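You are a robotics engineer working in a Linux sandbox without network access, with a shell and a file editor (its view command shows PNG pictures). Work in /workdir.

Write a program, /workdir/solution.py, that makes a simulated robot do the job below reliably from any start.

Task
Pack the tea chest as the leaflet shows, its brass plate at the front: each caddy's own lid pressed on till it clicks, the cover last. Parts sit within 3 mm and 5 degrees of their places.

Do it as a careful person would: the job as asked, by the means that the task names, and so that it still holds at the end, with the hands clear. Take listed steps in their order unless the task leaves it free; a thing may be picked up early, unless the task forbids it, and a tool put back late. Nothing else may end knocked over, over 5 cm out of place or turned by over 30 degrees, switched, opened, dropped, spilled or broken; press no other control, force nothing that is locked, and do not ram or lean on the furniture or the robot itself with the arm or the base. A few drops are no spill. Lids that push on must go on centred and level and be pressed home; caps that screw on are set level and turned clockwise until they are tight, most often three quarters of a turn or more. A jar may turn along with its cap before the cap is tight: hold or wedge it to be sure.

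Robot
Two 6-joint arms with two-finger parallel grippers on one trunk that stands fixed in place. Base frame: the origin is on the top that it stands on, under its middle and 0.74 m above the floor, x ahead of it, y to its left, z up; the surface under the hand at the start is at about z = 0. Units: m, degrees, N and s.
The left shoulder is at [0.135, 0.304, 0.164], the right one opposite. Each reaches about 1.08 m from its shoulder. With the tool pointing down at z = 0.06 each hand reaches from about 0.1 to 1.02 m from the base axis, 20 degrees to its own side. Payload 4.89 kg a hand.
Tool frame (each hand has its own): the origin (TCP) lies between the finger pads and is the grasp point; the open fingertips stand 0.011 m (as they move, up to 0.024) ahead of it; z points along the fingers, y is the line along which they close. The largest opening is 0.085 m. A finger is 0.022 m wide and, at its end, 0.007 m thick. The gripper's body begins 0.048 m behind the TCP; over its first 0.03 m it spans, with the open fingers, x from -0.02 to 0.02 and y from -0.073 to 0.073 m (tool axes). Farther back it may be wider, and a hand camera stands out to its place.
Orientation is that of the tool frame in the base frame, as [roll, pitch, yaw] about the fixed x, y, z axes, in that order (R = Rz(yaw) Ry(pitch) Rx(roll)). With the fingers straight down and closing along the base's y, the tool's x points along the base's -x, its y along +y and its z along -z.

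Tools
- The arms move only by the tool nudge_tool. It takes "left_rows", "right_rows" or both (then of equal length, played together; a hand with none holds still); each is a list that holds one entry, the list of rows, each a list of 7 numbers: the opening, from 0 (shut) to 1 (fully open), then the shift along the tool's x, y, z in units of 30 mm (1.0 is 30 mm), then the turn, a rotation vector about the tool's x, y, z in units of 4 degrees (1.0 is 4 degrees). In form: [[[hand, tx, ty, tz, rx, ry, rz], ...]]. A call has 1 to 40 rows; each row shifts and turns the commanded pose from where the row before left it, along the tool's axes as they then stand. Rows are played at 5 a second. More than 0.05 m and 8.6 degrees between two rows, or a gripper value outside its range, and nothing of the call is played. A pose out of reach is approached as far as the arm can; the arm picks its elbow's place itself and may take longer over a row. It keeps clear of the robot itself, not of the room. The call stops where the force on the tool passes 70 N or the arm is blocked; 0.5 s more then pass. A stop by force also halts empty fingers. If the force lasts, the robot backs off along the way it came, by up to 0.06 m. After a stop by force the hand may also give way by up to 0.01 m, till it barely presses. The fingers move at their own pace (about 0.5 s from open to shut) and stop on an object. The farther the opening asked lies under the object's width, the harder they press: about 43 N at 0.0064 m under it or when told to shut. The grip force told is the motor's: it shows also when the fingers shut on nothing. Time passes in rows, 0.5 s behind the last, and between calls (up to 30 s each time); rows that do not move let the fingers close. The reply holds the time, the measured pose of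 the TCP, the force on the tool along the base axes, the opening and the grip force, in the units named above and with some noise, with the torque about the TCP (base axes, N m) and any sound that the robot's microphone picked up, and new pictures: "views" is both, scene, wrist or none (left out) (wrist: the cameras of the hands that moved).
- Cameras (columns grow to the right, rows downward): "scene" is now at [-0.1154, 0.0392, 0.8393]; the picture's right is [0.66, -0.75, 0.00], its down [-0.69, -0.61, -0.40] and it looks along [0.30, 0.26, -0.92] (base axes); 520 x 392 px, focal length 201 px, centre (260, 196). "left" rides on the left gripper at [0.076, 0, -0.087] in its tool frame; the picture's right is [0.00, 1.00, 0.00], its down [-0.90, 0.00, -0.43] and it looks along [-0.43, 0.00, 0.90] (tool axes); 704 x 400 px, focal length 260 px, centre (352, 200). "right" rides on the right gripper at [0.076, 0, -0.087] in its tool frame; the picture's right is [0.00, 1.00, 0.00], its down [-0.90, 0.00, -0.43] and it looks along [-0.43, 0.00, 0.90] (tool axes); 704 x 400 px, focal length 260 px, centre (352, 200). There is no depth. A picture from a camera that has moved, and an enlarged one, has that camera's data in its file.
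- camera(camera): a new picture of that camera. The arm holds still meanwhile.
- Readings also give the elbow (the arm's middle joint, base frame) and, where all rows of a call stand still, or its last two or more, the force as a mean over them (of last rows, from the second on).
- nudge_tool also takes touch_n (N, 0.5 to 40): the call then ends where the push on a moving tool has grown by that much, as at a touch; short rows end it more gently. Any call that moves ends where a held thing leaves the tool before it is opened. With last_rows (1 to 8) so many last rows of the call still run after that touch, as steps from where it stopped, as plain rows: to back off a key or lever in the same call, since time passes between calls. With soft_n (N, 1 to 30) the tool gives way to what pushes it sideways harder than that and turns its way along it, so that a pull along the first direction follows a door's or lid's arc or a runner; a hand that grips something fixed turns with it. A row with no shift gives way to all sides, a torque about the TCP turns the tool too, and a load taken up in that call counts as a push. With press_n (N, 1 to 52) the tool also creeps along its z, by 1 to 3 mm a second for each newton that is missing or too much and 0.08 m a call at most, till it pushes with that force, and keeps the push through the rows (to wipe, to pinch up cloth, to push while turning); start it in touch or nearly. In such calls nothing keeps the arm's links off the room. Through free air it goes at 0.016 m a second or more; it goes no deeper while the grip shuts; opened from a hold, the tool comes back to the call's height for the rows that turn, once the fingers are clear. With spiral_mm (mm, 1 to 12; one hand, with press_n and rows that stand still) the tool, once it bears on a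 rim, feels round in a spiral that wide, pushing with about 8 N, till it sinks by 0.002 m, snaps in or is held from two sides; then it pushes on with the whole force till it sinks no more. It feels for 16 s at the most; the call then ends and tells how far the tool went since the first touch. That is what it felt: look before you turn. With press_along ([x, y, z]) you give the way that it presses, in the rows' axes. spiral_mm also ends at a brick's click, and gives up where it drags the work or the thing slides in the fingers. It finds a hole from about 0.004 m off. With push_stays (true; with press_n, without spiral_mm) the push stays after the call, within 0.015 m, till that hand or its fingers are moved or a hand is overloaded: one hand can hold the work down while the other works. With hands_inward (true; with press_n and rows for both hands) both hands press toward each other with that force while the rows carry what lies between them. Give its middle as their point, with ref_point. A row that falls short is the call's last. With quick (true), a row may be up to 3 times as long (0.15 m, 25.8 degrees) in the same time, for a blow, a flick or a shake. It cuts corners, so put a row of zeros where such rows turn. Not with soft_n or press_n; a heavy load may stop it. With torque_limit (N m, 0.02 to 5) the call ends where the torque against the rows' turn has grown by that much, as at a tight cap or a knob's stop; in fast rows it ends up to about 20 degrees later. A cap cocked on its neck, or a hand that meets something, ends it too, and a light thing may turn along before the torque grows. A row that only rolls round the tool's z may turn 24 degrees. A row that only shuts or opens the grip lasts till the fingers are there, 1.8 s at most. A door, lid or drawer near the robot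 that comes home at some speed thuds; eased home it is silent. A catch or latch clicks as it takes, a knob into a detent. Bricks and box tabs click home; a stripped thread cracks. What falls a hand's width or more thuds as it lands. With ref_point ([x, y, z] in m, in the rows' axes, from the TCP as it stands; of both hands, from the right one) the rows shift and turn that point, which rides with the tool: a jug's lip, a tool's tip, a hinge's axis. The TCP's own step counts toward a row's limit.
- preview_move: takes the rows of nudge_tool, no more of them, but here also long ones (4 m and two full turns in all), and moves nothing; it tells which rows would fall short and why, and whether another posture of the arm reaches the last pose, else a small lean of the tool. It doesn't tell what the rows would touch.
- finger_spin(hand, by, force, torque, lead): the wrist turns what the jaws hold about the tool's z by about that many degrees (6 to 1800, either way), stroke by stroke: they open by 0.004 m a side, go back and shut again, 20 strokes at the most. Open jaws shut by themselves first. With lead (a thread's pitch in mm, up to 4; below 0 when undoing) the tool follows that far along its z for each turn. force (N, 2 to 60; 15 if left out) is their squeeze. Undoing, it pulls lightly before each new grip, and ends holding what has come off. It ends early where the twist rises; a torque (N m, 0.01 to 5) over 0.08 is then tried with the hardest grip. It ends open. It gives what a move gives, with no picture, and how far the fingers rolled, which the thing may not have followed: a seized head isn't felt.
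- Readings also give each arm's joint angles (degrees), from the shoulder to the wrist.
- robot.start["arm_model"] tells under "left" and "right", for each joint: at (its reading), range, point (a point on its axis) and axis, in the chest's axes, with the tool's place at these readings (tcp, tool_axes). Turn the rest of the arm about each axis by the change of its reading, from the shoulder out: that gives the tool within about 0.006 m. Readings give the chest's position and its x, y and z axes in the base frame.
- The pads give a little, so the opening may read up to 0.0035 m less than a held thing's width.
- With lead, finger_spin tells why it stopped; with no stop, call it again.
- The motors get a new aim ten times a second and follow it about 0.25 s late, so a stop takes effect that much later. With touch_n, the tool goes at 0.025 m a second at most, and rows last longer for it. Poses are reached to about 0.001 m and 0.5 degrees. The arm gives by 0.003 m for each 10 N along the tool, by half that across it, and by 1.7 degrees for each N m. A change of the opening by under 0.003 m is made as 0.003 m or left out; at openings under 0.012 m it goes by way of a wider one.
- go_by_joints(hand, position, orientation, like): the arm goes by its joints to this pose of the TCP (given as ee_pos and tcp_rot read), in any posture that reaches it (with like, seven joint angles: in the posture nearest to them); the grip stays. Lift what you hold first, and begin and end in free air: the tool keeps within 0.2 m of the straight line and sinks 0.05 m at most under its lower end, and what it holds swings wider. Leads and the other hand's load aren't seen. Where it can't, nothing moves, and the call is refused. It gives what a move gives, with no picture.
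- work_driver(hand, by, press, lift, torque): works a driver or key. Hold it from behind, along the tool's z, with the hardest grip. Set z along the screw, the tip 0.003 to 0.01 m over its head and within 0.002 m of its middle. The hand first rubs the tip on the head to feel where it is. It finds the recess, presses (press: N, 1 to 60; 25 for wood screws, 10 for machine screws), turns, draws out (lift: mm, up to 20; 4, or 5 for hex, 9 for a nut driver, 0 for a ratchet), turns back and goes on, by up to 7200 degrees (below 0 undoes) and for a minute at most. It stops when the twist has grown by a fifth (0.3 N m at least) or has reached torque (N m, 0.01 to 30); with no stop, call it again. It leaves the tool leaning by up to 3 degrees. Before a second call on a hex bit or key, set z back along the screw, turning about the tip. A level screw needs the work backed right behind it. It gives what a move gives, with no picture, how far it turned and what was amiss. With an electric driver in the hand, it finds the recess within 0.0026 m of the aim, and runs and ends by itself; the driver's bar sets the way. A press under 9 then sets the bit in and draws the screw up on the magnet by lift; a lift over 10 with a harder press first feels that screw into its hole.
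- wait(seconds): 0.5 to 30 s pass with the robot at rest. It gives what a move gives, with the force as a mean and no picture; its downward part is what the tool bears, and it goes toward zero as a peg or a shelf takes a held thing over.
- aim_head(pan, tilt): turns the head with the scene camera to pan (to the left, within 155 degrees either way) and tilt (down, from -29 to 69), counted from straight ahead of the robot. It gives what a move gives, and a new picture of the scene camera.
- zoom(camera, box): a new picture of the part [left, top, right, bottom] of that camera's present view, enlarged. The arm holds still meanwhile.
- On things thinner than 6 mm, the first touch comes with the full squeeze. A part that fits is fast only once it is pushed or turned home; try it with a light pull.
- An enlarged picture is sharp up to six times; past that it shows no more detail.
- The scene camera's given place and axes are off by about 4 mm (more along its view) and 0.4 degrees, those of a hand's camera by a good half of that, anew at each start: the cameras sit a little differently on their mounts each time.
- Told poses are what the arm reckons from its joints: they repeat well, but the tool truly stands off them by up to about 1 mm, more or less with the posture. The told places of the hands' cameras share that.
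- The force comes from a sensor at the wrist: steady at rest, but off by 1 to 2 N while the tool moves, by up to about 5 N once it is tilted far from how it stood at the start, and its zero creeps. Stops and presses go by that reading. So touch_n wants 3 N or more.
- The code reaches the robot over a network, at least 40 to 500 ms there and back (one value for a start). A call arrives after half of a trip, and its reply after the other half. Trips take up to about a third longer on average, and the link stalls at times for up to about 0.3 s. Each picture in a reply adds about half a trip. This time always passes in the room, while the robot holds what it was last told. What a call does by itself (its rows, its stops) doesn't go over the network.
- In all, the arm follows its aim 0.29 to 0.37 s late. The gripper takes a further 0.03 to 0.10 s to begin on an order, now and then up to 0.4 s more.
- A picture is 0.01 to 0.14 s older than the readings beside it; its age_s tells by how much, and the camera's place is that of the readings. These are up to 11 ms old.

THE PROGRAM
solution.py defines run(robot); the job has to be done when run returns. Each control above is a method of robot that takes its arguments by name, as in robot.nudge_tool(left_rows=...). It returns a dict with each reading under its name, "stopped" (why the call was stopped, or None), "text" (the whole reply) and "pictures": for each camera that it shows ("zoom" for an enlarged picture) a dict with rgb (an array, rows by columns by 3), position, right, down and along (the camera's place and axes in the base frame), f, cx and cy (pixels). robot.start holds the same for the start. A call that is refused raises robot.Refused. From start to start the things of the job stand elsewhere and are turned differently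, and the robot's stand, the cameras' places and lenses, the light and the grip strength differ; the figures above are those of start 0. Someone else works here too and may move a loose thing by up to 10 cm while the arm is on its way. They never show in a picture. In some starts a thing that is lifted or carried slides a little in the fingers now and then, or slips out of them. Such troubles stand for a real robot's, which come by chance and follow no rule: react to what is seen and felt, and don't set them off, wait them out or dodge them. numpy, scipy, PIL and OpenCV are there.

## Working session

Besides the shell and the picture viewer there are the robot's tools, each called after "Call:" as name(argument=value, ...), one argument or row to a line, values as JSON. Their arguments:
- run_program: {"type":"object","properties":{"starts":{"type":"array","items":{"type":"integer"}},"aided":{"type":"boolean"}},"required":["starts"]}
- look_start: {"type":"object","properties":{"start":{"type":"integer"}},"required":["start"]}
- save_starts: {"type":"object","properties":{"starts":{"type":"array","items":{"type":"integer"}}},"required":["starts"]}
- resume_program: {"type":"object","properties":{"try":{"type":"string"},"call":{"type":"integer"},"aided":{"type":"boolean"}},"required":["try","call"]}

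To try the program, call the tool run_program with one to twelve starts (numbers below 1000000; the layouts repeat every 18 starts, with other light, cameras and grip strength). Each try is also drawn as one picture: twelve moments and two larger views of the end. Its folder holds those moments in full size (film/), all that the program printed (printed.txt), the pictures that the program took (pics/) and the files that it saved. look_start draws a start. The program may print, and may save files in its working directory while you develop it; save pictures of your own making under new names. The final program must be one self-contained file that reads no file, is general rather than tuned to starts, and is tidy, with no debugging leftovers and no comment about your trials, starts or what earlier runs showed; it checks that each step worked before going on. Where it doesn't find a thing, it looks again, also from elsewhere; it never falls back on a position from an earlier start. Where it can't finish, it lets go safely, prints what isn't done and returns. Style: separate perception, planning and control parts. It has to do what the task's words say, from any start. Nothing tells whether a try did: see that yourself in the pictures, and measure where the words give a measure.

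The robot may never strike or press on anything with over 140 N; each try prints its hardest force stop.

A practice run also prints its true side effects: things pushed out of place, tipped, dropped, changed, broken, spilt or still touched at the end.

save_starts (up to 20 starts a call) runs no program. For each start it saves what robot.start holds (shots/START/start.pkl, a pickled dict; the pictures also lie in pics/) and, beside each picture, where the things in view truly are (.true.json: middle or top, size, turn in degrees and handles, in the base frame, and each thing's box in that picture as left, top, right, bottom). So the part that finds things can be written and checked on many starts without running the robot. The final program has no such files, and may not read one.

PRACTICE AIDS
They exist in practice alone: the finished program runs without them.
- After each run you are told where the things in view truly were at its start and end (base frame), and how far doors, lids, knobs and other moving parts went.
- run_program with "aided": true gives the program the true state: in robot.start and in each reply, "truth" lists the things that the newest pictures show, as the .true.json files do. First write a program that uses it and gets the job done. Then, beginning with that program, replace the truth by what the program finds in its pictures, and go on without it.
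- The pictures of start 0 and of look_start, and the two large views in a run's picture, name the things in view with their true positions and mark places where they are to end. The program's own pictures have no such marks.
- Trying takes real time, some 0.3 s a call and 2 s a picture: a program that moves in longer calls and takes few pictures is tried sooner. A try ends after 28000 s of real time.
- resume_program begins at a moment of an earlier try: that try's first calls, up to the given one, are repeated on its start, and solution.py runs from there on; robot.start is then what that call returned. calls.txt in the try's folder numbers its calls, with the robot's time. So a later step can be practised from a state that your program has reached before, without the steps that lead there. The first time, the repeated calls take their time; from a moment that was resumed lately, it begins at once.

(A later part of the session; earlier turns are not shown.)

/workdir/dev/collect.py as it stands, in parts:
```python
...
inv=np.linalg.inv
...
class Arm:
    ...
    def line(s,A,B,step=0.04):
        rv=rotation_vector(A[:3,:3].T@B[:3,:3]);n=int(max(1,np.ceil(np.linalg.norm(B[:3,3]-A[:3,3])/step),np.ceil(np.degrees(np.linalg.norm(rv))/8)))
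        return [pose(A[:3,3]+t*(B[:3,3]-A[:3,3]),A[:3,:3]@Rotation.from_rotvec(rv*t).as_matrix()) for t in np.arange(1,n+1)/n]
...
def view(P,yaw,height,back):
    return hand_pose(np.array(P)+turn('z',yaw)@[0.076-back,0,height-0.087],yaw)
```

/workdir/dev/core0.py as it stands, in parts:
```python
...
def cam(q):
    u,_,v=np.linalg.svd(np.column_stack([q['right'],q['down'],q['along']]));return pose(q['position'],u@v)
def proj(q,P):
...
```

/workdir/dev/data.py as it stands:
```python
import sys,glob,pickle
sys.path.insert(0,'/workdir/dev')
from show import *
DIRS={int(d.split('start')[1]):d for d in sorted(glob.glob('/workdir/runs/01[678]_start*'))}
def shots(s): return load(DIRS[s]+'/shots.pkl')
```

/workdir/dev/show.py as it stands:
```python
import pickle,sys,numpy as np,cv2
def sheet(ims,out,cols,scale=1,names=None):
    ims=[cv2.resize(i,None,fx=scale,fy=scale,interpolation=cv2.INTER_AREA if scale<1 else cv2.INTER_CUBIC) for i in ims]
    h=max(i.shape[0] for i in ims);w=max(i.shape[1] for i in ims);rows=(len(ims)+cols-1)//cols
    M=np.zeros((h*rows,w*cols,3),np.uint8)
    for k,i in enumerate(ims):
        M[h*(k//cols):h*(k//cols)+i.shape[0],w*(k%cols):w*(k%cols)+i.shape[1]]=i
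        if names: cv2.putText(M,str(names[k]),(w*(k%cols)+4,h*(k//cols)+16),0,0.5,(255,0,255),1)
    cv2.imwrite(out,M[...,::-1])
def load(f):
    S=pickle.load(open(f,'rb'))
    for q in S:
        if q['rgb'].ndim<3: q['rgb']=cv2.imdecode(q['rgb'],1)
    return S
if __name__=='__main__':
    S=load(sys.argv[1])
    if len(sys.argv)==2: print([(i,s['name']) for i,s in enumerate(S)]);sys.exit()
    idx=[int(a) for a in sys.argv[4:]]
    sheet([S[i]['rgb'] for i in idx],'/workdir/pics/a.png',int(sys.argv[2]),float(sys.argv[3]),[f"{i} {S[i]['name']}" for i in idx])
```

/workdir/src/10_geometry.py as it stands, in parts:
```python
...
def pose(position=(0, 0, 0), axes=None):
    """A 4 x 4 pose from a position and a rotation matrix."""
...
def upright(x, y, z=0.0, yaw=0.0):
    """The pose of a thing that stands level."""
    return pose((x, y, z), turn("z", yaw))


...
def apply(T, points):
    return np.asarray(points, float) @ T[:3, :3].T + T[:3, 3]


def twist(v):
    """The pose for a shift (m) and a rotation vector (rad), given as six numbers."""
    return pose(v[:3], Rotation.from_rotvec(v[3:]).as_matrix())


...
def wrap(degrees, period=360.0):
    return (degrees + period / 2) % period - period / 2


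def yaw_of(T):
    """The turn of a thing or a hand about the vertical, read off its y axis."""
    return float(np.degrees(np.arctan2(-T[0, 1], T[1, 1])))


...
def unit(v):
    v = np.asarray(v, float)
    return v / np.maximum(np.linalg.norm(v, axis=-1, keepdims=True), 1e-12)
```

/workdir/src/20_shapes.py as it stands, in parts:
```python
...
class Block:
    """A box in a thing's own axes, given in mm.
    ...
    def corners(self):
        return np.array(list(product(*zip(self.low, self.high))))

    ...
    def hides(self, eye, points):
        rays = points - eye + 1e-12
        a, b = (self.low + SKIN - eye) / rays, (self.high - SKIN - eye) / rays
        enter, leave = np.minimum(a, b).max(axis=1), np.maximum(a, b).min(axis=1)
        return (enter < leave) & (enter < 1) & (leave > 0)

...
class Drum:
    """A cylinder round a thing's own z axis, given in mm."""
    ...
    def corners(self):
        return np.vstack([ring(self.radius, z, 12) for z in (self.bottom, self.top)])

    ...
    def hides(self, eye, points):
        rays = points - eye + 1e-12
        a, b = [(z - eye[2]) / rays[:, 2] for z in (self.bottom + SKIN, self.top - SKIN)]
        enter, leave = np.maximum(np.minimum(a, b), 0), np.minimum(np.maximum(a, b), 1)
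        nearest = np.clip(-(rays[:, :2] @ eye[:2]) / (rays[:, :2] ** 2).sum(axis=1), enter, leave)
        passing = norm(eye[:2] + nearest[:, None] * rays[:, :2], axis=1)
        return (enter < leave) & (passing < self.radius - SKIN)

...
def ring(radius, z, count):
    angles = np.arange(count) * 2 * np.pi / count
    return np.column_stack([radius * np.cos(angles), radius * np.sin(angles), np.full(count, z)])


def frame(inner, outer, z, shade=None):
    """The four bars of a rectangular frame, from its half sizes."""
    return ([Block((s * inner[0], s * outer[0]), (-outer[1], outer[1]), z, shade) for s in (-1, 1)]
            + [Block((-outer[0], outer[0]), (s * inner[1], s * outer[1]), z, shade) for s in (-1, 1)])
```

View /workdir/pics/a.png

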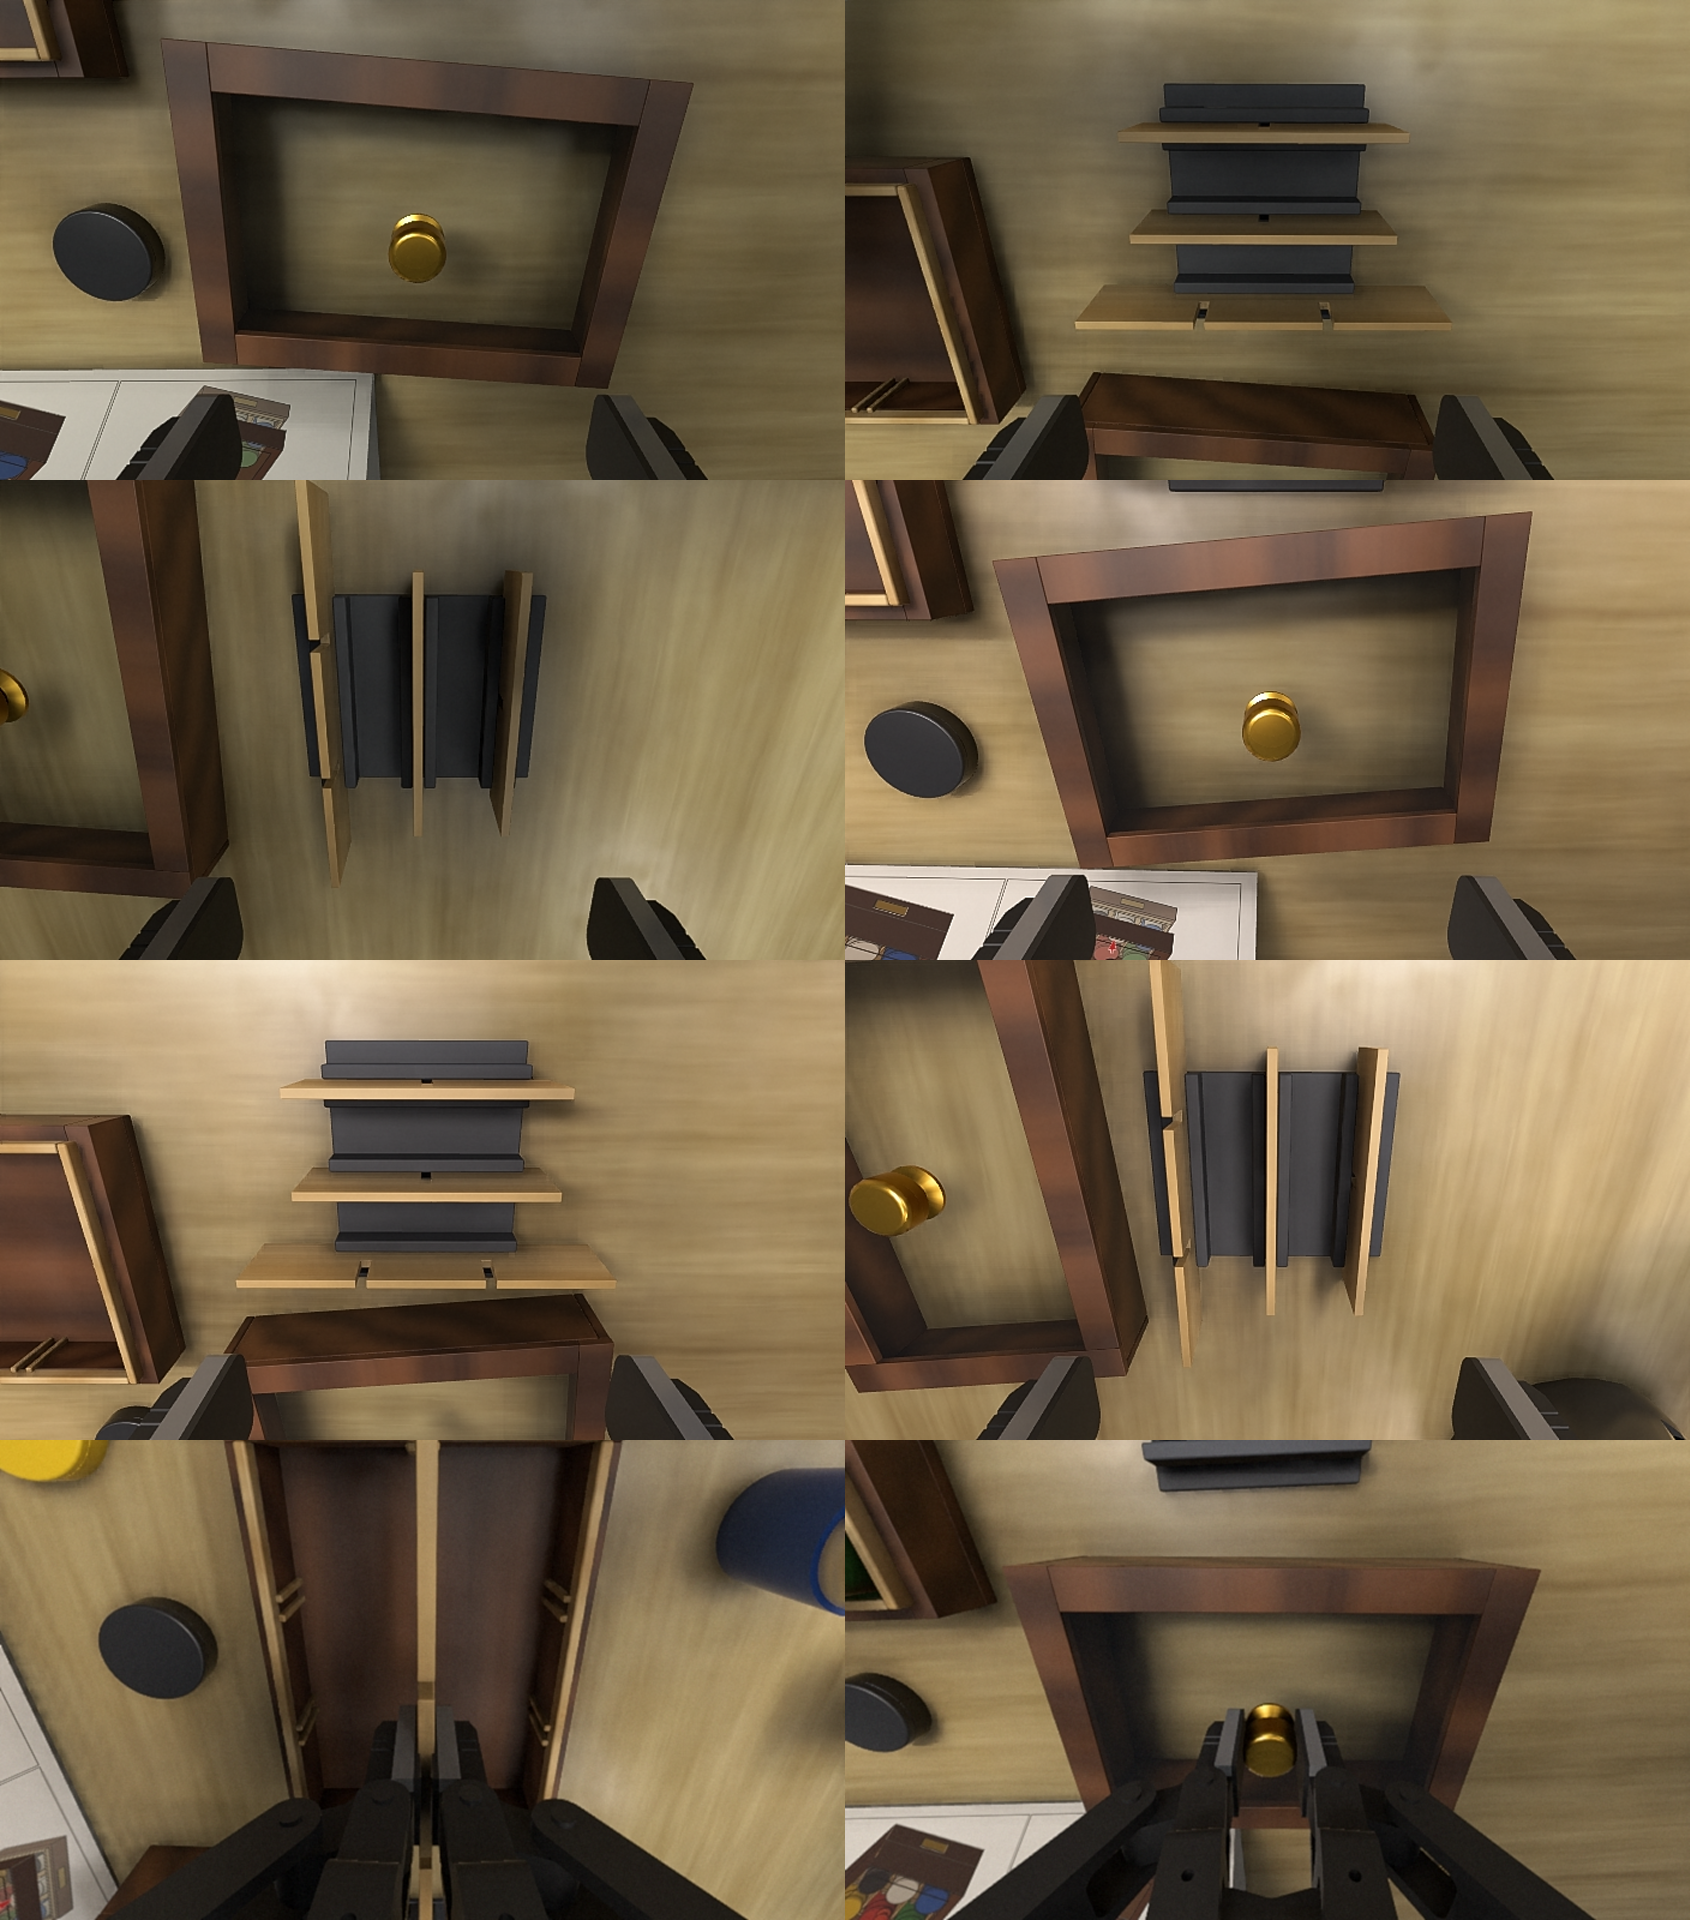

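```bash
cd /workdir; cat > src/30_kit.py <<'E'


# ---------------------------------------------------------------- the kit and the hand

@dataclass(frozen=True, eq=False)
class Kind:
    """A sort of thing: the solids it is made of, and further shapes that only give outlines."""
    name: str
    solids: list
    marks: list = field(default_factory=list)


@dataclass(eq=False)
class Thing:
    kind: Kind
    pose: np.ndarray
    colour: str = ""
    support: float = 0.0    # the share of its outline that a picture bore out

    @property
    def place(self):
        return self.pose[:3, 3]

    def at(self, new_pose):
        return replace(self, pose=new_pose)


CHEST = Kind("chest",
             frame((56, 85), (66, 95), (0, 34)) + frame((56.5, 85.6), (60.3, 89.4), (34, 42), 1)
             + [Block((-66, 66), (-95, 95), (0, 8))],
             [Block((-66, 66), (-95, 95), (0, 34), -1)])
RACK = Kind("rack",
            [Block((-56, 56), (-40, 40), (0, 4), -1)]
            + [Block((x - 2, x + 2), (-40, 40), (4, 18)) for x in (-45, -35, -5, 5, 35, 45)])
LONG = Kind("long divider", [Block((-2, 2), (-84.5, 84.5), (0, 44), 0)])
SHORT = Kind("short divider", [Block((-2, 2), (-55.5, 55.5), (0, 44), 0)])
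CADDY = Kind("caddy", [Drum(24, (0, 50), 0), Drum(21.5, (50, 60), 0)])
LID = Kind("lid", [Drum(24, (0, 14.5), 0)])
COVER = Kind("cover",
             frame((61, 90), (66, 95), (0, 48)) + frame((50, 79), (66, 95), (44, 48))
             + [Drum(11, (59, 73), 0)],
             [Block((-66, 66), (-95, 95), (0, 48), -1)] + frame((50, 79), (58, 87), (44, 48), -1))


def fingertip_reach(gap):
    """How far the fingertips stand ahead of the TCP at an opening."""
    return np.sqrt(0.057 ** 2 - (gap / 2 - 0.005) ** 2) - 0.033


def hand_at(tool_pose, gap):
    """The gripper with its camera, as a thing in the tool's axes."""
    inner, tip = gap / 2 / MM, fingertip_reach(gap) / MM
    solids = [Block((-38, 38), (-45, 45), (-150, -60)), Block((-20, 20), (-45, 45), (-78, -48))]
    for s in (-1, 1):
        solids += [Block((-11, 11), (s * inner, s * (inner + 7.5)), (tip - 19, tip)),
                   Block((-12, 12), (s * inner, s * (inner + 14)), (tip - 38, tip - 19)),
                   Block((-14, 14), (s * inner, s * (inner + 30)), (tip - 58, tip - 38)),
                   Block((-20, 20), (s * min(inner, 20), s * 73), (-78, tip - 58))]
    return Thing(Kind("hand", solids), tool_pose)
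E
cat > src/40_perception.py <<'E'


# ---------------------------------------------------------------- perception: pictures

class View:
    """One picture and the camera that took it."""

    def __init__(self, picture, hand, mount_error):
        axes = np.column_stack([picture["right"], picture["down"], picture["along"]])
        self.told_pose = pose(picture["position"], Rotation.from_matrix(axes).as_matrix())
        self.pose = self.told_pose @ twist(mount_error)
        self.hand = hand
        self.f = picture["f"]
        self.centre = np.array([picture["cx"], picture["cy"]]) - 0.5
        self.size = np.array(picture["rgb"].shape[1::-1])
        self.image = cv2.GaussianBlur(picture["rgb"].astype(np.float32), (0, 0), 0.8)
        self.contrast = contrast_of(self.image)

    @property
    def eye(self):
        return self.pose[:3, 3]

    def project(self, points, camera=None):
        seen = apply(inv(self.pose if camera is None else camera), points)
        return seen[..., :2] / np.maximum(seen[..., 2:], 1e-3) * self.f + self.centre

    def frames(self, points):
        pixels = self.project(points)
        return ((pixels > 2) & (pixels < self.size - 3)).all(axis=-1)

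    def shows(self, points, things=()):
        """Which points lie in the picture with neither the hand nor these things before them."""
        shown = self.frames(points)
        for thing in (self.hand, *things):
            into_own = inv(thing.pose)
            eye, own = apply(into_own, self.eye), apply(into_own, points)
            for solid in thing.kind.solids:
                shown &= ~solid.hides(eye, own)
        return shown

    def colours(self, points):
        return sample(self.image, self.project(points))


def sample(image, pixels):
    """The image at these pixels, which may be a list or a grid."""
    grid = pixels.reshape(-1, pixels.shape[-2], 2).astype(np.float32)
    values = cv2.remap(image, grid, None, cv2.INTER_LINEAR, borderMode=cv2.BORDER_REPLICATE)
    return values.reshape(*pixels.shape[:-1], -1)


def contrast_of(image):
    """Each colour's slope along the columns and along the rows, relative to its brightness."""
    brightness = cv2.GaussianBlur(image, (0, 0), 4) + 20
    return [cv2.Sobel(image, cv2.CV_32F, dx, 1 - dx, scale=1 / 8) / brightness for dx in (1, 0)]


# ---------------------------------------------------------------- perception: fitting outlines

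FAINT_EDGE = 0.012      # contrast per pixel of an edge that counts by half


class Outline:
    """A thing's visible outline, and the picture's edges within some reach across it."""

    def __init__(self, view, thing, others, reach):
        self.view = view
        eye = apply(inv(thing.pose), view.eye)
        pieces = [(*piece, np.full(len(piece[0]), shape.shade))
                  for shape in thing.kind.solids + thing.kind.marks if shape.shade is not None
                  for piece in shape.outline(eye)]
        points, directions, inward, shade = [np.concatenate(column) for column in zip(*pieces)]
        shown = view.shows(apply(thing.pose, points), [thing, *others])
        self.share_shown = shown.mean()
        self.points, shade = points[shown], shade[shown]
        if not shown.any():
            return

        def image_step(steps):
            return view.project(apply(thing.pose, self.points + MM * steps[shown])) - self.pixels

        self.pixels = view.project(apply(thing.pose, self.points))
        along = unit(image_step(directions))
        self.normals = along[:, ::-1] * (1, -1)
        self.normals *= np.where((self.normals * image_step(inward)).sum(axis=1) < 0, -1, 1)[:, None]
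        self.pixel_size = norm(apply(thing.pose, self.points) - view.eye, axis=1) / view.f
        self.half = int(np.clip(reach / self.pixel_size.min() + 2, 3, 60))

        spots = self.pixels[:, None] + np.arange(-self.half, self.half + 1)[:, None] * self.normals[:, None]
        slopes = np.mean([[sample(slope, spots + aside * along[:, None]) for slope in view.contrast]
                          for aside in (-1.5, 0, 1.5)], axis=0)
        across, lengthwise = [np.einsum("inkc,ni->nkc", slopes, way) for way in (self.normals, along)]
        self.strength = np.where(shade[:, None] == 0, norm(across, axis=-1) / np.sqrt(3),
                                 shade[:, None] * across.mean(axis=-1))
        clean = np.maximum(self.strength - 1.5 * norm(lengthwise, axis=-1) / np.sqrt(3), 0)
        crest = self.strength >= maximum_filter1d(self.strength, 3, axis=1)
        self.edges = crest * clean ** 2 / (clean ** 2 + FAINT_EDGE ** 2)
        self.edges[:, [0, -1]] = 0

    def offsets(self, thing_pose, camera=None):
        """How far each point moves across the outline, in pixels, with the thing at another pose."""
        moved = self.view.project(apply(thing_pose, self.points), camera)
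        return ((moved - self.pixels) * self.normals).sum(axis=1)

    def nearest_edges(self):
        """For each point the offset of its likeliest edge, and how much that edge counts."""
        steps = np.arange(-self.half, self.half + 1)
        liking = self.edges * np.sqrt(np.abs(self.strength)) * np.exp(-(steps / self.half) ** 2)
        rows, best = np.arange(len(self.points)), np.clip(liking.argmax(axis=1), 1, 2 * self.half - 1)
        before, peak, after = [self.strength[rows, best + k] for k in (-1, 0, 1)]
        between = np.clip((after - before) / (2 * np.maximum(2 * peak - before - after, 1e-6)), -1, 1)
        return steps[best] + between, self.edges[rows, best]


def looseness(x=0, y=0, z=0, roll=0, pitch=0, yaw=0):
    """How far a pose may be off, in mm and degrees, along and about its own axes."""
    return np.r_[np.array([x, y, z]) * MM, np.radians([roll, pitch, yaw])]


def fit(view, thing, loose, others=(), pivot=None):
    """The thing moved so that its outline lies on the picture's edges, or None if out of sight.

    It moves along and about the axes of the pivot (its own, if none is given).
    """
    pivot = thing.pose if pivot is None else pivot
    in_pivot, free = inv(pivot) @ thing.pose, np.flatnonzero(loose)

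    def moved(amounts):
        return pivot @ twist(np.eye(6)[:, free] @ amounts * loose) @ in_pivot

    extent = max(norm(apply(in_pivot, solid.corners()), axis=1).max() for solid in thing.kind.solids)
    outline = Outline(view, thing, others, 2.5 * np.hypot(loose[:3].max(), extent * loose[3:].max()))
    if len(outline.points) < 12:
        return None
    amounts = best_overlay(outline, np.column_stack([outline.offsets(moved(step / 10)) * 10
                                                     for step in np.eye(len(free))]))
    for reach in (1.0 * MM, 0.5 * MM):
        outline = Outline(view, thing.at(moved(amounts)), others, reach)
        if len(outline.points) < 12:
            return None
        offsets, weights = outline.nearest_edges()
        amounts = least_squares(lambda a: np.r_[weights * (outline.offsets(moved(a)) - offsets), 0.5 * a],
                                amounts, loss="cauchy", f_scale=0.7).x
    misses = np.abs(outline.offsets(moved(amounts)) - offsets)
    agreeing = weights * (misses < 0.8 + 0.4 * MM / outline.pixel_size)
    return replace(thing, pose=moved(amounts), support=float(agreeing.mean()))


def best_overlay(outline, leverage):
    """The amounts of each free move that put most of an outline on edges, by narrowing trials."""
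    chance = np.random.default_rng(0)
    rows, best = np.arange(len(outline.points)), np.zeros(leverage.shape[1])
    typical = np.median(norm(leverage, axis=1))
    for width in (1.0, 0.5, 0.25, 0.12):
        slack = 2 * round(0.15 * width * typical) + 3
        reward = uniform_filter1d(maximum_filter1d(outline.edges, slack, axis=1), 3, axis=1)
        trials = np.vstack([best, best + width * chance.standard_normal((250 * len(best), len(best)))])
        columns = np.clip(np.rint(trials @ leverage.T).astype(int) + outline.half, 0, 2 * outline.half)
        best = trials[np.argmax(reward[rows, columns].mean(axis=1) - 0.004 * (trials ** 2).sum(axis=1))]
    return best


def mount_error_from(views, chest, others):
    """How a hand's camera sits off its told place, from pictures of the chest with the hand turned."""
    loose = np.r_[looseness(2, 2, 2, 0.3, 0.3, 0.3), looseness(10, 10, 0.01, 0.01, 0.01, 3)]
    fitted = [fit(view, chest, looseness(3, 3, 2, yaw=1), others) for view in views]
    outlines = [Outline(view, found, others, 0.7 * MM) for view, found in zip(views, fitted)]
    edges = [outline.nearest_edges() for outline in outlines]

    def misses(amounts):
        error, shift = np.split(amounts * loose, 2)
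        return np.concatenate([2 * amounts] + [
            weights * (outline.offsets(chest.pose @ twist(shift), outline.view.told_pose @ twist(error))
                       - offsets) for outline, (offsets, weights) in zip(outlines, edges)])

    rough = least_squares(misses, np.zeros(12)).x
    error, shift = np.split(least_squares(misses, rough, loss="soft_l1", f_scale=0.7).x * loose, 2)
    return error, chest.at(chest.pose @ twist(shift))
E
cat > dev/core.py <<'E'
import sys,glob,time;sys.path.insert(0,'/workdir/dev')
for f in sorted(glob.glob('/workdir/src/[0-4]*.py')): exec(compile(open(f).read(),f,'exec'))
from data import DIRS,shots,load,sheet
import pickle
np.set_printoptions(precision=2,suppress=True,linewidth=170)
def mkview(q,err=None): return View(q,hand_at(q['tcp'],q['gap']),np.zeros(6) if err is None else err)
def truth(s,q=None):
    T=pickle.load(open(DIRS[s]+'/truth.pkl','rb')) if s!=17 else {}
    ts=list(T.values()) if T else [t for q2 in shots(s) for t in q2['truth']]
    D={t['name']+(str(t['centre'][0]) if 'short' in t['name'] else ''):t for t in ts}
    if q: D.update({t['name']+(str(t['centre'][0]) if 'short' in t['name'] else ''):t for t in q['truth']})
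    W={}
    for n,t in D.items():
        k={'long':LONG,'short':SHORT}.get(n.split()[0]) or (CADDY if 'tea caddy' in n else LID if 'caddy lid' in n else COVER if 'cover' in n else None)
        if k: W[n]=Thing(k,upright(*t['centre'][:2],t['foot_top_z'][0],t['yaw']+90),n.split()[0] if k in(CADDY,LID) else '')
    x,y=W['long divider'].place[:2]
    W['chest']=Thing(CHEST,upright(x,y-0.235));W['rack']=Thing(RACK,upright(x-0.04,y))
    return W
def overlay(v,things,k=2,others=()):
    im=cv2.resize(v.image.clip(0,255).astype('u1'),None,fx=k,fy=k,interpolation=cv2.INTER_CUBIC)
    for t in things:
        o=Outline(v,t,[x for x in (*things,*others) if x is not t],0.001)
        if len(o.points)==0: continue
        off,w=o.nearest_edges()
        for p,ww,d in zip(o.pixels,w,off): cv2.circle(im,tuple(np.rint(((p+.5)*k-.5)*8).astype(int)),8,(0,255,0) if ww>.5 and abs(d)<1.2 else (255,0,255),-1,cv2.LINE_AA,3)
    return im
def calib(S,W,side):
    vs=[mkview(q) for q in S if q['name'].startswith(side[0].upper()+'chest')]
    if len(vs)<2: return np.zeros(6),None
    return mount_error_from(vs,W['chest'],[t for n,t in W.items() if n!='chest'])
E
cat > dev/t_cal.py <<'E'
exec(open('/workdir/dev/core.py').read())
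CAL={}
for s in sorted(DIRS):
    S=shots(s);W=truth(s)
    for side in ('left','right'):
        t=time.time();e,c=calib(S,W,side);CAL[s,side]=e
        if c is None: continue
        o=[]
        for q in S:
            if q['name'].startswith(side[0].upper()+'chest'):
                f=fit(mkview(q,e),c,looseness(3,3,2,yaw=1),[t for n,t in W.items() if n!='chest']);o.append(np.r_[(f.place-c.place)*1000,f.support])
        print(s,side[0],e[:3]*1000,np.degrees(e[3:]),'chest err',(c.place-W['chest'].place)[:2]*1000,round(yaw_of(c.pose),2),'max dev',np.abs(o).max(0)[:3],'sup',round(np.min(o,0)[3],2))
pickle.dump(CAL,open('/workdir/dev/cal.pkl','wb'))
E
time python3 dev/t_cal.py
```

```text
0 l [ 1.74 -1.59 -1.3 ] [ 0.06 -0.26 -0.08] chest err [ 0.44 -1.11] -0.02 max dev [0.02 0.1  0.23] sup 0.82
0 r [-5.15 -1.2  -2.46] [0.05 0.17 0.03] chest err [ 1.15 -0.71] -0.05 max dev [0.09 0.12 0.2 ] sup 0.79
1 l [ 2.68 -1.48 -0.41] [-0.3  -0.17 -0.07] chest err [-0.01 -0.14] -0.05 max dev [0.29 0.37 0.91] sup 0.81
1 r [-0.62  2.24 -3.58] [-0.02  0.07  0.06] chest err [-0.46  0.41] 0.16 max dev [0.17 0.16 0.48] sup 0.81
2 l [-1.29 -2.45 -2.68] [ 0.01 -0.02 -0.04] chest err [-1.46 -0.35] 0.3 max dev [0.3  0.37 0.29] sup 0.84
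2 r [-2.35  1.26 -3.51] [-0.11  0.07  0.05] chest err [-0.7 -0.9] 0.04 max dev [0.09 0.26 0.28] sup 0.82
3 l [-0.33 -0.89 -1.96] [-0.34 -0.13 -0.02] chest err [0.82 0.93] 0.02 max dev [0.19 0.32 0.43] sup 0.85
3 r [ 2.42  0.27 -1.86] [-0.06  0.03 -0.24] chest err [0.67 0.9 ] 0.38 max dev [0.19 0.3  0.33] sup 0.81
5 l [ 1.63  0.39 -2.81] [-0.06 -0.19 -0.04] chest err [-0.89  0.45] 0.05 max dev [0.13 0.24 0.37] sup 0.79
5 r [ 0.13 -0.44 -0.95] [-0.1   0.09  0.06] chest err [-0.2   0.16] -0.06 max dev [0.11 0.34 0.29] sup 0.83
6 l [ 0.15 -1.72 -1.04] [-0.03 -0.05 -0.04] chest err [-1.12 -1.04] 0.07 max dev [0.11 0.25 0.11] sup 0.78
6 r [-0.18 -3.6   0.52] [0.07 0.04 0.02] chest err [ 0.04 -1.56] 0.35 max dev [0.02 0.06 0.09] sup 0.8
7 l [-0.48 -0.6  -2.03] [-0.15 -0.31 -0.04] chest err [-0.65  0.64] -0.27 max dev [0.23 0.36 0.35] sup 0.79
8 l [ 0.35 -1.9  -0.13] [0.06 0.02 0.01] chest err [-1.51  0.79] -0.11 max dev [0.17 0.33 0.54] sup 0.83
8 r [-2.65 -1.96 -0.49] [0.08 0.17 0.06] chest err [-0.84  0.43] 0.2 max dev [0.19 0.23 0.4 ] sup 0.81
9 l [ 0.65 -0.26 -1.04] [-0.29  0.02  0.01] chest err [ 0.41 -0.89] -0.04 max dev [0.16 0.18 0.3 ] sup 0.81
10 l [-1.24 -1.3   2.38] [-0.24 -0.1  -0.01] chest err [0.38 0.62] -0.17 max dev [0.15 0.33 0.2 ] sup 0.83
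10 r [-1.94 -0.66  3.36] [-0.01  0.15  0.1 ] chest err [-0.37  0.74] 0.08 max dev [0.1  0.18 0.23] sup 0.84
11 l [ 0.88 -1.77 -0.38] [-0.02  0.04  0.01] chest err [-0.24  1.26] 0.1 max dev [0.14 0.31 0.14] sup 0.82
11 r [ 0.92  1.24 -2.52] [-0.34  0.18  0.03] chest err [-0.37  0.29] 0.04 max dev [0.09 0.38 0.22] sup 0.84
17 l [-0.64 -1.08  4.74] [-0.37  0.07  0.02] chest err [-0.88 -0.99] 0.08 max dev [0.06 0.07 0.32] sup 0.78
17 r [-0.3   1.17 -4.32] [-0.07  0.2   0.09] chest err [ 0.17 -0.72] -0.08 max dev [0.07 0.38 0.19] sup 0.86
real	0m13.464s
user	0m24.527s
sys	0m0.521s
```

```bash
cd /workdir; cat > dev/t_dims.py <<'E'
exec(open('/workdir/dev/core.py').read())
CAL=pickle.load(open('/workdir/dev/cal.pkl','rb'))
import collections
which=sys.argv[1]
RES=collections.defaultdict(list);ERR=[];ims=[]
for s in sorted(DIRS):
    S=shots(s)
    for q in S[1:]:
        n=q['name']
        key={'chest':'chest' if 'chest' in n else None,'cover':'chest cover' if n=='cover0' else None,'caddy':n if 'tea caddy' in n else None,'lid':n if 'lid' in n else None,'rack':'rack' if 'rack' in n else None,'long':'long divider' if n=='rack0' else None}[which]
        if not key: continue
        W=truth(s,q);v=mkview(q,CAL[s,q['side']]);t=W[key];oth=[x for x in W.values() if x is not t]
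        f=fit(v,t,looseness(2,2,yaw=0 if which in('caddy','lid') else 1),oth)
        if f is None: continue
        ERR.append([*(f.place-t.place)[:2]*1000,wrap(yaw_of(f.pose)-yaw_of(t.pose)),f.support])
        if len(ims)<4 and s in(1,6,10,0) and s not in [a for a,_ in ims]: ims.append((s,overlay(v,[f],1.3,oth)))
        o=Outline(v,f,oth,0.0015);off,w=o.nearest_edges();eye=apply(inv(f.pose),v.eye)
        for p,d,ww,ps in zip(o.points*1000,off,w,o.pixel_size):
            if which in('caddy','lid'): k=(round(np.hypot(*p[:2]),1),round(p[2],1) if min(abs(p[2]-z) for z in (0,14.5,50,60,15,14))<1e-3 else 'flank','near' if p[:2]@eye[:2]>np.hypot(*p[:2])**2/1000 else 'far')
            else:
                P=np.abs(p).round(1);cs=np.abs(np.vstack([b.corners() for b in f.kind.solids+f.kind.marks])*1000).round(1)
                k=tuple(float(P[i]) if P[i] in cs[:,i] else '-' for i in range(3))
            RES[k].append((d*ps*1000,ww))
for k,r in sorted(RES.items(),key=str):
    r=np.array(r);g=r[r[:,1]>.5,0]
    if len(r)>60: print(k,len(r),'found',round(len(g)/len(r),2),'inward mm q25,50,75',np.percentile(g,[25,50,75]) if len(g) else '')
E_=np.array(ERR);print('mean',E_.mean(0),'sd',E_.std(0),'max',np.abs(E_).max(0),'min sup',E_[:,3].min())
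sheet([i for _,i in ims],f'/workdir/pics/{which}.png',2)
E
for w in chest cover caddy lid rack long; do echo == $w; python3 dev/t_dims.py $w; done
```

```text
== chest
('-', 85.6, 34.0) 5163 found 0.94 inward mm q25,50,75 [-0.1   0.02  0.24]
('-', 89.4, 42.0) 5659 found 0.99 inward mm q25,50,75 [0.21 0.32 0.45]
('-', 95.0, 34.0) 5783 found 0.93 inward mm q25,50,75 [-0.73 -0.44 -0.31]
(56.5, '-', 34.0) 7343 found 0.94 inward mm q25,50,75 [-0.08  0.01  0.85]
(56.5, '-', 42.0) 1707 found 0.94 inward mm q25,50,75 [-0.18 -0.08  0.01]
(56.5, 85.6, 34.0) 179 found 0.34 inward mm q25,50,75 [0.23 0.37 0.87]
(56.5, 89.4, 42.0) 223 found 1.0 inward mm q25,50,75 [0.23 0.37 0.49]
(60.3, '-', 34.0) 1672 found 0.99 inward mm q25,50,75 [0.17 0.29 0.42]
(60.3, '-', 42.0) 7956 found 1.0 inward mm q25,50,75 [0.16 0.29 0.42]
(60.3, 85.6, '-') 67 found 0.88 inward mm q25,50,75 [-0.11 -0.    0.13]
(60.3, 89.4, '-') 264 found 0.72 inward mm q25,50,75 [0.19 0.27 0.36]
(66.0, '-', 0.0) 1672 found 0.98 inward mm q25,50,75 [-0.32 -0.21 -0.11]
(66.0, '-', 34.0) 7898 found 0.95 inward mm q25,50,75 [-0.34 -0.22 -0.12]
(66.0, 95.0, '-') 616 found 0.98 inward mm q25,50,75 [-0.42 -0.33 -0.2 ]
mean [-0.24 -0.02  0.05  0.86] sd [0.72 0.83 0.16 0.06] max [1.63 1.61 0.43 0.96] min sup 0.7801230428655226
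== cover
('-', '-', '-') 96 found 0.84 inward mm q25,50,75 [0.56 1.39 1.52]
('-', '-', 59.0) 136 found 0.97 inward mm q25,50,75 [-0.54  0.53  1.3 ]
('-', '-', 73.0) 288 found 0.67 inward mm q25,50,75 [-0.37  0.21  0.97]
('-', 79.0, 44.0) 960 found 0.15 inward mm q25,50,75 [-2.31 -1.48 -1.18]
('-', 87.0, 48.0) 1248 found 0.01 inward mm q25,50,75 [-0.42  0.75  1.55]
('-', 95.0, 48.0) 1247 found 0.5 inward mm q25,50,75 [-0.02  0.02  0.07]
(50.0, '-', 44.0) 768 found 0.11 inward mm q25,50,75 [-2.39 -0.97 -0.19]
(50.0, '-', 48.0) 840 found 0.51 inward mm q25,50,75 [-1.2  -0.46 -0.06]
(58.0, '-', 48.0) 988 found 0.01 inward mm q25,50,75 [-0.62  0.93  1.53]
(66.0, '-', 48.0) 1824 found 0.57 inward mm q25,50,75 [-0.07  0.02  0.11]
mean [ 1.52  0.13 -0.03  0.24] sd [1.45 1.66 0.34 0.02] max [3.5  3.22 0.6  0.28] min sup 0.2071981655957237
== caddy
(np.float64(21.5), 'flank', 'far') 248 found 1.0 inward mm q25,50,75 [-0.26 -0.13  0.02]
(np.float64(21.5), 'flank', 'near') 248 found 1.0 inward mm q25,50,75 [-0.27 -0.11  0.02]
(np.float64(21.5), np.float64(50.0), 'near') 1377 found 1.0 inward mm q25,50,75 [-0.09 -0.03  0.02]
(np.float64(21.5), np.float64(60.0), 'far') 1971 found 1.0 inward mm q25,50,75 [0.36 0.53 0.68]
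(np.float64(21.5), np.float64(60.0), 'near') 1377 found 0.99 inward mm q25,50,75 [0.39 0.64 0.74]
(np.float64(24.0), 'flank', 'far') 1200 found 1.0 inward mm q25,50,75 [-0.15 -0.    0.47]
(np.float64(24.0), 'flank', 'near') 1280 found 1.0 inward mm q25,50,75 [-0.19 -0.06  0.36]
(np.float64(24.0), np.float64(0.0), 'near') 1484 found 0.99 inward mm q25,50,75 [0.18 0.34 0.44]
(np.float64(24.0), np.float64(50.0), 'far') 861 found 1.0 inward mm q25,50,75 [-0.1  -0.01  0.2 ]
(np.float64(24.0), np.float64(50.0), 'near') 1484 found 0.97 inward mm q25,50,75 [-0.08 -0.01  0.04]
mean [ 0.04 -0.1   0.    0.84] sd [0.87 1.08 0.   0.04] max [1.97 2.59 0.   0.91] min sup 0.7373233219737465
== lid
(np.float64(24.0), 'flank', 'far') 366 found 1.0 inward mm q25,50,75 [-0.    0.08  0.24]
(np.float64(24.0), 'flank', 'near') 450 found 1.0 inward mm q25,50,75 [-0.01  0.05  0.23]
(np.float64(24.0), np.float64(0.0), 'near') 1627 found 0.99 inward mm q25,50,75 [0.04 0.09 0.19]
(np.float64(24.0), np.float64(14.5), 'far') 2453 found 1.0 inward mm q25,50,75 [0.1 0.2 0.3]
(np.float64(24.0), np.float64(14.5), 'near') 1627 found 1.0 inward mm q25,50,75 [-0.1   0.06  0.49]
mean [ 0.07 -0.13  0.    0.94] sd [0.85 0.95 0.   0.03] max [2.45 2.51 0.   0.99] min sup 0.8377900667220715
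== rack
('-', 40.0, 0.0) 759 found 0.46 inward mm q25,50,75 [-0.07 -0.01  0.06]
('-', 40.0, 4.0) 1185 found 0.37 inward mm q25,50,75 [-0.07 -0.01  0.05]
(56.0, '-', 0.0) 384 found 1.0 inward mm q25,50,75 [-0.03 -0.    0.02]
(56.0, '-', 4.0) 1472 found 0.79 inward mm q25,50,75 [-0.1  -0.02  0.05]
(56.0, 40.0, '-') 140 found 0.51 inward mm q25,50,75 [-0.11  0.01  0.24]
mean [-2.12 -0.89 -0.    0.58] sd [1.04 4.4  0.15 0.07] max [3.83 6.   0.31 0.7 ] min sup 0.46228456055265676
== long
(2.0, '-', 0.0) 414 found 0.76 inward mm q25,50,75 [-0.24  0.07  0.62]
(2.0, '-', 44.0) 816 found 0.96 inward mm q25,50,75 [-0.04 -0.    0.04]
(2.0, 84.5, '-') 432 found 0.84 inward mm q25,50,75 [-0.15 -0.04  0.05]
mean [-0.13  0.1  -0.01  0.75] sd [0.76 0.82 0.12 0.04] max [1.45 1.7  0.22 0.81] min sup 0.6654554903271767
```

```bash
cd /workdir; python3 - <<'E'
s=open('/workdir/src/30_kit.py').read()
s=s.replace("frame((56.5, 85.6), (60.3, 89.4), (34, 42), 1)","frame((56.2, 85.2), (59.8, 88.8), (34, 42), 1)")
s=s.replace("""[Drum(24, (0, 50), 0), Drum(21.5, (50, 60), 0)])""","""[Drum(24, (0.5, 50), 0), Drum(21.5, (50, 60))],
             [Drum(21.5, (50, 50), 0), Drum(21, (60, 60), 0)])""")
open('/workdir/src/30_kit.py','w').write(s)
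E
python3 dev/t_cal.py | awk '{print}' | cut -c1-60 | tr -d '[]' | awk '{a+=$3;b+=$4;c+=$5;n++} END {print a/n,b/n,c/n}'
cat > dev/t_box.py <<'E'
exec(open('/workdir/dev/core.py').read())
CAL=pickle.load(open('/workdir/dev/cal.pkl','rb'))
def prof(v,T,z,axis,rng,other):
    a=np.arange(*rng,0.1);b=np.linspace(*other,30);A,B=np.meshgrid(a,b,indexing='ij')
    P=np.stack([A,B,0*A+z] if axis==0 else [B,A,0*A+z],-1)/1000
    g=np.log(v.colours(apply(T,P))+10).mean(1);d=np.linalg.norm(np.gradient(g,axis=0),axis=1)
    from scipy.signal import find_peaks
    i,_=find_peaks(d,prominence=0.03,distance=15);e=apply(inv(T),v.eye)*1000
    return ' '.join(f'{a[k]:.1f}' for k in i)+f'   eye {e[axis]:.0f},{e[2]:.0f}'
for s in (1,3,5,10):
    S=shots(s);W=truth(s)
    for q in S:
        v=mkview(q,CAL[s,q['side']]) if 'side' in q else None
        if q['name'] in('cover0',): 
            T=W['chest cover'].pose;T=T if abs(yaw_of(T))<90 else T@upright(0,0,0,180)
            print(s,'cover x',prof(v,T,48,0,(-80,80),(25,60)),'| y',prof(v,T,48,1,(-105,105),(-45,-20)))
        if q['name']=='rack90':
            print(s,'rack x',prof(v,W['rack'].pose,4,0,(-65,65),(-20,20)),'| y',prof(v,W['rack'].pose,4,1,(-60,60),(12,25)))
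E
python3 dev/t_box.py
```

```text
-0.149545 0.111818 0.0736364
1 rack x -58.0 -51.2 -46.3 -39.1 -33.3 -31.8 -8.9 -2.7 3.0 31.4 33.2 38.6 46.7 51.8 57.6   eye -2,248 | y -44.9 45.3   eye -60,248
1 cover x -66.1 -49.8 37.9 49.3 51.8 67.9   eye -61,250 | y -97.0 -80.9 -79.0 72.1 79.9 96.1   eye -3,250
3 rack x -57.5 -51.2 -46.2 -38.7 -32.9 -31.2 -2.4 2.8 9.3 31.9 33.5 40.0 46.4 51.4 58.2   eye 1,251 | y -44.3 45.3   eye -61,251
3 cover x -65.1 -48.8 39.5 52.7 68.9   eye -58,253 | y -96.2 -80.1 -78.0 74.8 80.7 96.8   eye 8,253
5 rack x -58.4 -52.1 -46.4 -33.9 -32.1 -3.4 2.8 30.8 32.5 45.7 51.4 57.0   eye -2,251 | y -44.5 45.1   eye -60,251
5 cover x -66.4 -50.1 38.3 51.3 67.6   eye -60,254 | y -96.1 -80.1 80.7 96.9   eye 4,254
10 rack x -57.1 -51.1 -46.1 -32.7 -30.7 -2.3 3.2 32.1 33.8 40.2 46.8 51.9 58.4   eye 1,246 | y -44.3 45.4   eye -58,246
10 cover x -75.4 -65.0 -48.7 39.1 50.5 52.8 69.1   eye -59,248 | y -95.7 -79.6 -77.6 74.1 81.2 97.2   eye 4,248
```

```bash
cd /workdir; python3 - <<'E'
s=open('/workdir/src/30_kit.py').read()
a=s.index('RACK =');b=s.index('LONG =')
s=s[:a]+'''RACK = Kind("rack",
            [Block((-58, 58), (-45, 45), (0, 4), -1)]
            + [Block((x - 3, x + 3), (-45, 45), (4, 18)) for x in (-45.5, -34.5, -5.5, 5.5, 34.5, 45.5)])
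'''+s[b:]
a=s.index('COVER =');b=s.index('def fingertip')
s=s[:a]+'''COVER = Kind("cover",
             frame((61, 90), (66, 95), (0, 51)) + frame((50, 79), (66, 95), (47, 51))
             + [Drum(11, (60, 73), 0)],
             [Block((-66, 66), (-95, 95), (0, 51), -1)] + frame((50, 79), (66, 95), (47, 51), 0))


'''+s[b:]
open('/workdir/src/30_kit.py','w').write(s)
E
python3 dev/t_cal.py > /dev/null; for w in cover rack caddy; do echo == $w; python3 dev/t_dims.py $w | sed 's/np.float64//g'; done
cat > dev/t_col.py <<'E'
exec(open('/workdir/dev/core.py').read())
CAL=pickle.load(open('/workdir/dev/cal.pkl','rb'))
D=[]
for s in sorted(DIRS):
    S=shots(s)
    for q in S[1:]:
        if not('survey' in q['name'] or 'caddy' in q['name']): continue
        W=truth(s,q);v=mkview(q,CAL[s,q['side']]);ref=np.median(v.image.reshape(-1,3)[::17],0)
        for n,t in W.items():
            if t.kind not in(CADDY,LID) or not v.shows(apply(t.pose,t.kind.solids[0].corners())).all(): continue
            oth=[x for x in W.values() if x is not t]
            f=fit(v,t,looseness(2,2),oth)
            if f is None or f.support<0.5: continue
            P=apply(f.pose,ring(0.0229,0.05,60) if t.kind is CADDY else np.vstack([ring(r,0.015,20) for r in(.006,.012,.018)]))
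            P=P[v.shows(P,[f,*oth])]
            if len(P)<10: continue
            c=np.median(v.colours(P),0)
            top=v.colours(apply(f.pose,np.vstack([ring(r,0.058 if t.kind is CADDY else 0.015,90) for r in(.009,.013,.017)]))).sum(1).reshape(3,90)
            tex=np.abs(top-np.roll(top,4,1)).mean()/top.mean()
            D.append((t.kind.name,t.colour,s,'survey' in q['name'],c,ref,tex,f.support))
pickle.dump(D,open('/workdir/dev/col.pkl','wb'))
im=np.full((800,1600,3),235,'u1')
CO=dict(red=(255,0,0),green=(0,160,0),blue=(0,0,255),yellow=(210,170,0),white=(0,200,200),black=(0,0,0))
for k,c,s,sv,col,ref,tex,sup in D:
    l=np.log((col+10)/(ref+10));a=l[0]-l[1];b=l[2]-(l[0]+l[1])/2
    cv2.circle(im,(int(400+800*(k=='lid')+a*200),int(450-b*200)),3,CO[c],1 if sv else -1)
for o in(400,1200): cv2.line(im,(o,0),(o,800),(150,)*3);cv2.line(im,(0,450),(1600,450),(150,)*3)
cv2.imwrite('/workdir/pics/a.png',im[...,::-1])
for k in('caddy','lid'):
    for c in CO:
        X=[d for d in D if d[0]==k and d[1]==c];L=np.array([np.log((d[4]+10).mean()/(d[5]+10).mean()) for d in X])
        print(k,c,len(X),'lum',np.percentile(L,[0,5,50,95,100]),'tex',np.round(np.percentile([d[6] for d in X],[0,50,100]),3),'sup',np.percentile([d[7] for d in X],[0,5,50]))
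E
python3 dev/t_col.py
```

```text
== cover
('-', '-', '-') 105 found 1.0 inward mm q25,50,75 [0.16 0.31 0.42]
('-', '-', 60.0) 136 found 0.99 inward mm q25,50,75 [0.2  0.57 0.72]
('-', '-', 73.0) 288 found 1.0 inward mm q25,50,75 [0.44 0.75 1.29]
('-', 79.0, 47.0) 960 found 0.99 inward mm q25,50,75 [1.68 1.9  2.03]
('-', 95.0, 51.0) 2784 found 0.98 inward mm q25,50,75 [-0.09 -0.    0.08]
(50.0, '-', 47.0) 768 found 1.0 inward mm q25,50,75 [-0.09  0.02  1.74]
(50.0, '-', 51.0) 912 found 0.84 inward mm q25,50,75 [-0.01  0.05  0.12]
(66.0, '-', 51.0) 3936 found 0.95 inward mm q25,50,75 [-0.11 -0.03  0.05]
mean [-0.31  0.1  -0.06  0.86] sd [0.8  0.75 0.34 0.05] max [1.51 1.37 0.57 0.93] min sup 0.7737326754084884
== rack
('-', 45.0, 0.0) 746 found 0.84 inward mm q25,50,75 [-0.03  0.04  0.13]
('-', 45.0, 4.0) 1017 found 0.86 inward mm q25,50,75 [-0.03  0.06  0.15]
(31.5, 45.0, 4.0) 70 found 0.31 inward mm q25,50,75 [-0.12 -0.08  0.  ]
(58.0, '-', 0.0) 396 found 1.0 inward mm q25,50,75 [-0.03 -0.01  0.01]
(58.0, '-', 4.0) 1692 found 1.0 inward mm q25,50,75 [0.14 0.21 0.29]
(58.0, 45.0, '-') 136 found 0.46 inward mm q25,50,75 [0.21 0.26 0.44]
mean [-0.26  0.16 -0.01  0.89] sd [0.7  0.78 0.13 0.03] max [1.46 1.57 0.29 0.95] min sup 0.813520454545945
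== caddy
((21.0), (60.0), 'far') 1903 found 1.0 inward mm q25,50,75 [0.16 0.32 0.39]
((21.0), (60.0), 'near') 2642 found 0.99 inward mm q25,50,75 [0.06 0.18 0.27]
((21.5), (50.0), 'far') 175 found 1.0 inward mm q25,50,75 [-0.33 -0.22 -0.  ]
((21.5), (50.0), 'near') 2752 found 0.99 inward mm q25,50,75 [-0.11 -0.06 -0.  ]
((24.0), 'flank', 'far') 1300 found 1.0 inward mm q25,50,75 [-0.16  0.02  0.49]
((24.0), 'flank', 'near') 2663 found 1.0 inward mm q25,50,75 [-0.05  0.07  0.24]
((24.0), (50.0), 'far') 863 found 1.0 inward mm q25,50,75 [-0.01  0.07  0.24]
((24.0), (50.0), 'near') 1483 found 0.97 inward mm q25,50,75 [-0.08 -0.04  0.01]
mean [0.39 0.02 0.   0.92] sd [0.75 1.02 0.   0.03] max [1.94 2.57 0.   0.98] min sup 0.8358891411834449
caddy red 19 lum [-0.46 -0.45 -0.13  0.17  0.17] tex [0.08 0.1  0.32] sup [0.55 0.64 0.79]
caddy green 46 lum [-0.81 -0.75 -0.38 -0.19 -0.17] tex [0.1  0.16 0.31] sup [0.64 0.66 0.84]
caddy blue 31 lum [-0.49 -0.47 -0.24 -0.02  0.08] tex [0.12 0.2  0.41] sup [0.71 0.75 0.83]
caddy yellow 47 lum [-0.34 -0.26 -0.01  0.24  0.29] tex [0.1  0.15 0.27] sup [0.6  0.63 0.85]
caddy white 36 lum [-0.19 -0.07  0.29  0.48  0.53] tex [0.12 0.17 0.31] sup [0.65 0.7  0.77]
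caddy black 31 lum [-1.19 -1.09 -0.77 -0.1  -0.07] tex [0.12 0.2  0.49] sup [0.7  0.72 0.82]
lid red 62 lum [-0.47 -0.41 -0.24 -0.1  -0.06] tex [0.   0.01 0.03] sup [0.71 0.78 0.94]
lid green 45 lum [-0.69 -0.65 -0.33 -0.12 -0.07] tex [0.01 0.01 0.04] sup [0.73 0.76 0.94]
lid blue 45 lum [-0.41 -0.39 -0.22  0.01  0.03] tex [0.01 0.01 0.03] sup [0.73 0.75 0.94]
lid yellow 50 lum [-0.06 -0.01  0.13  0.3   0.42] tex [0.   0.01 0.03] sup [0.78 0.84 0.93]
lid white 39 lum [0.29 0.31 0.43 0.65 0.73] tex [0.   0.01 0.03] sup [0.77 0.78 0.92]
lid black 39 lum [-1.17 -1.05 -0.85 -0.7  -0.67] tex [0.01 0.02 0.04] sup [0.74 0.8  0.95]
```

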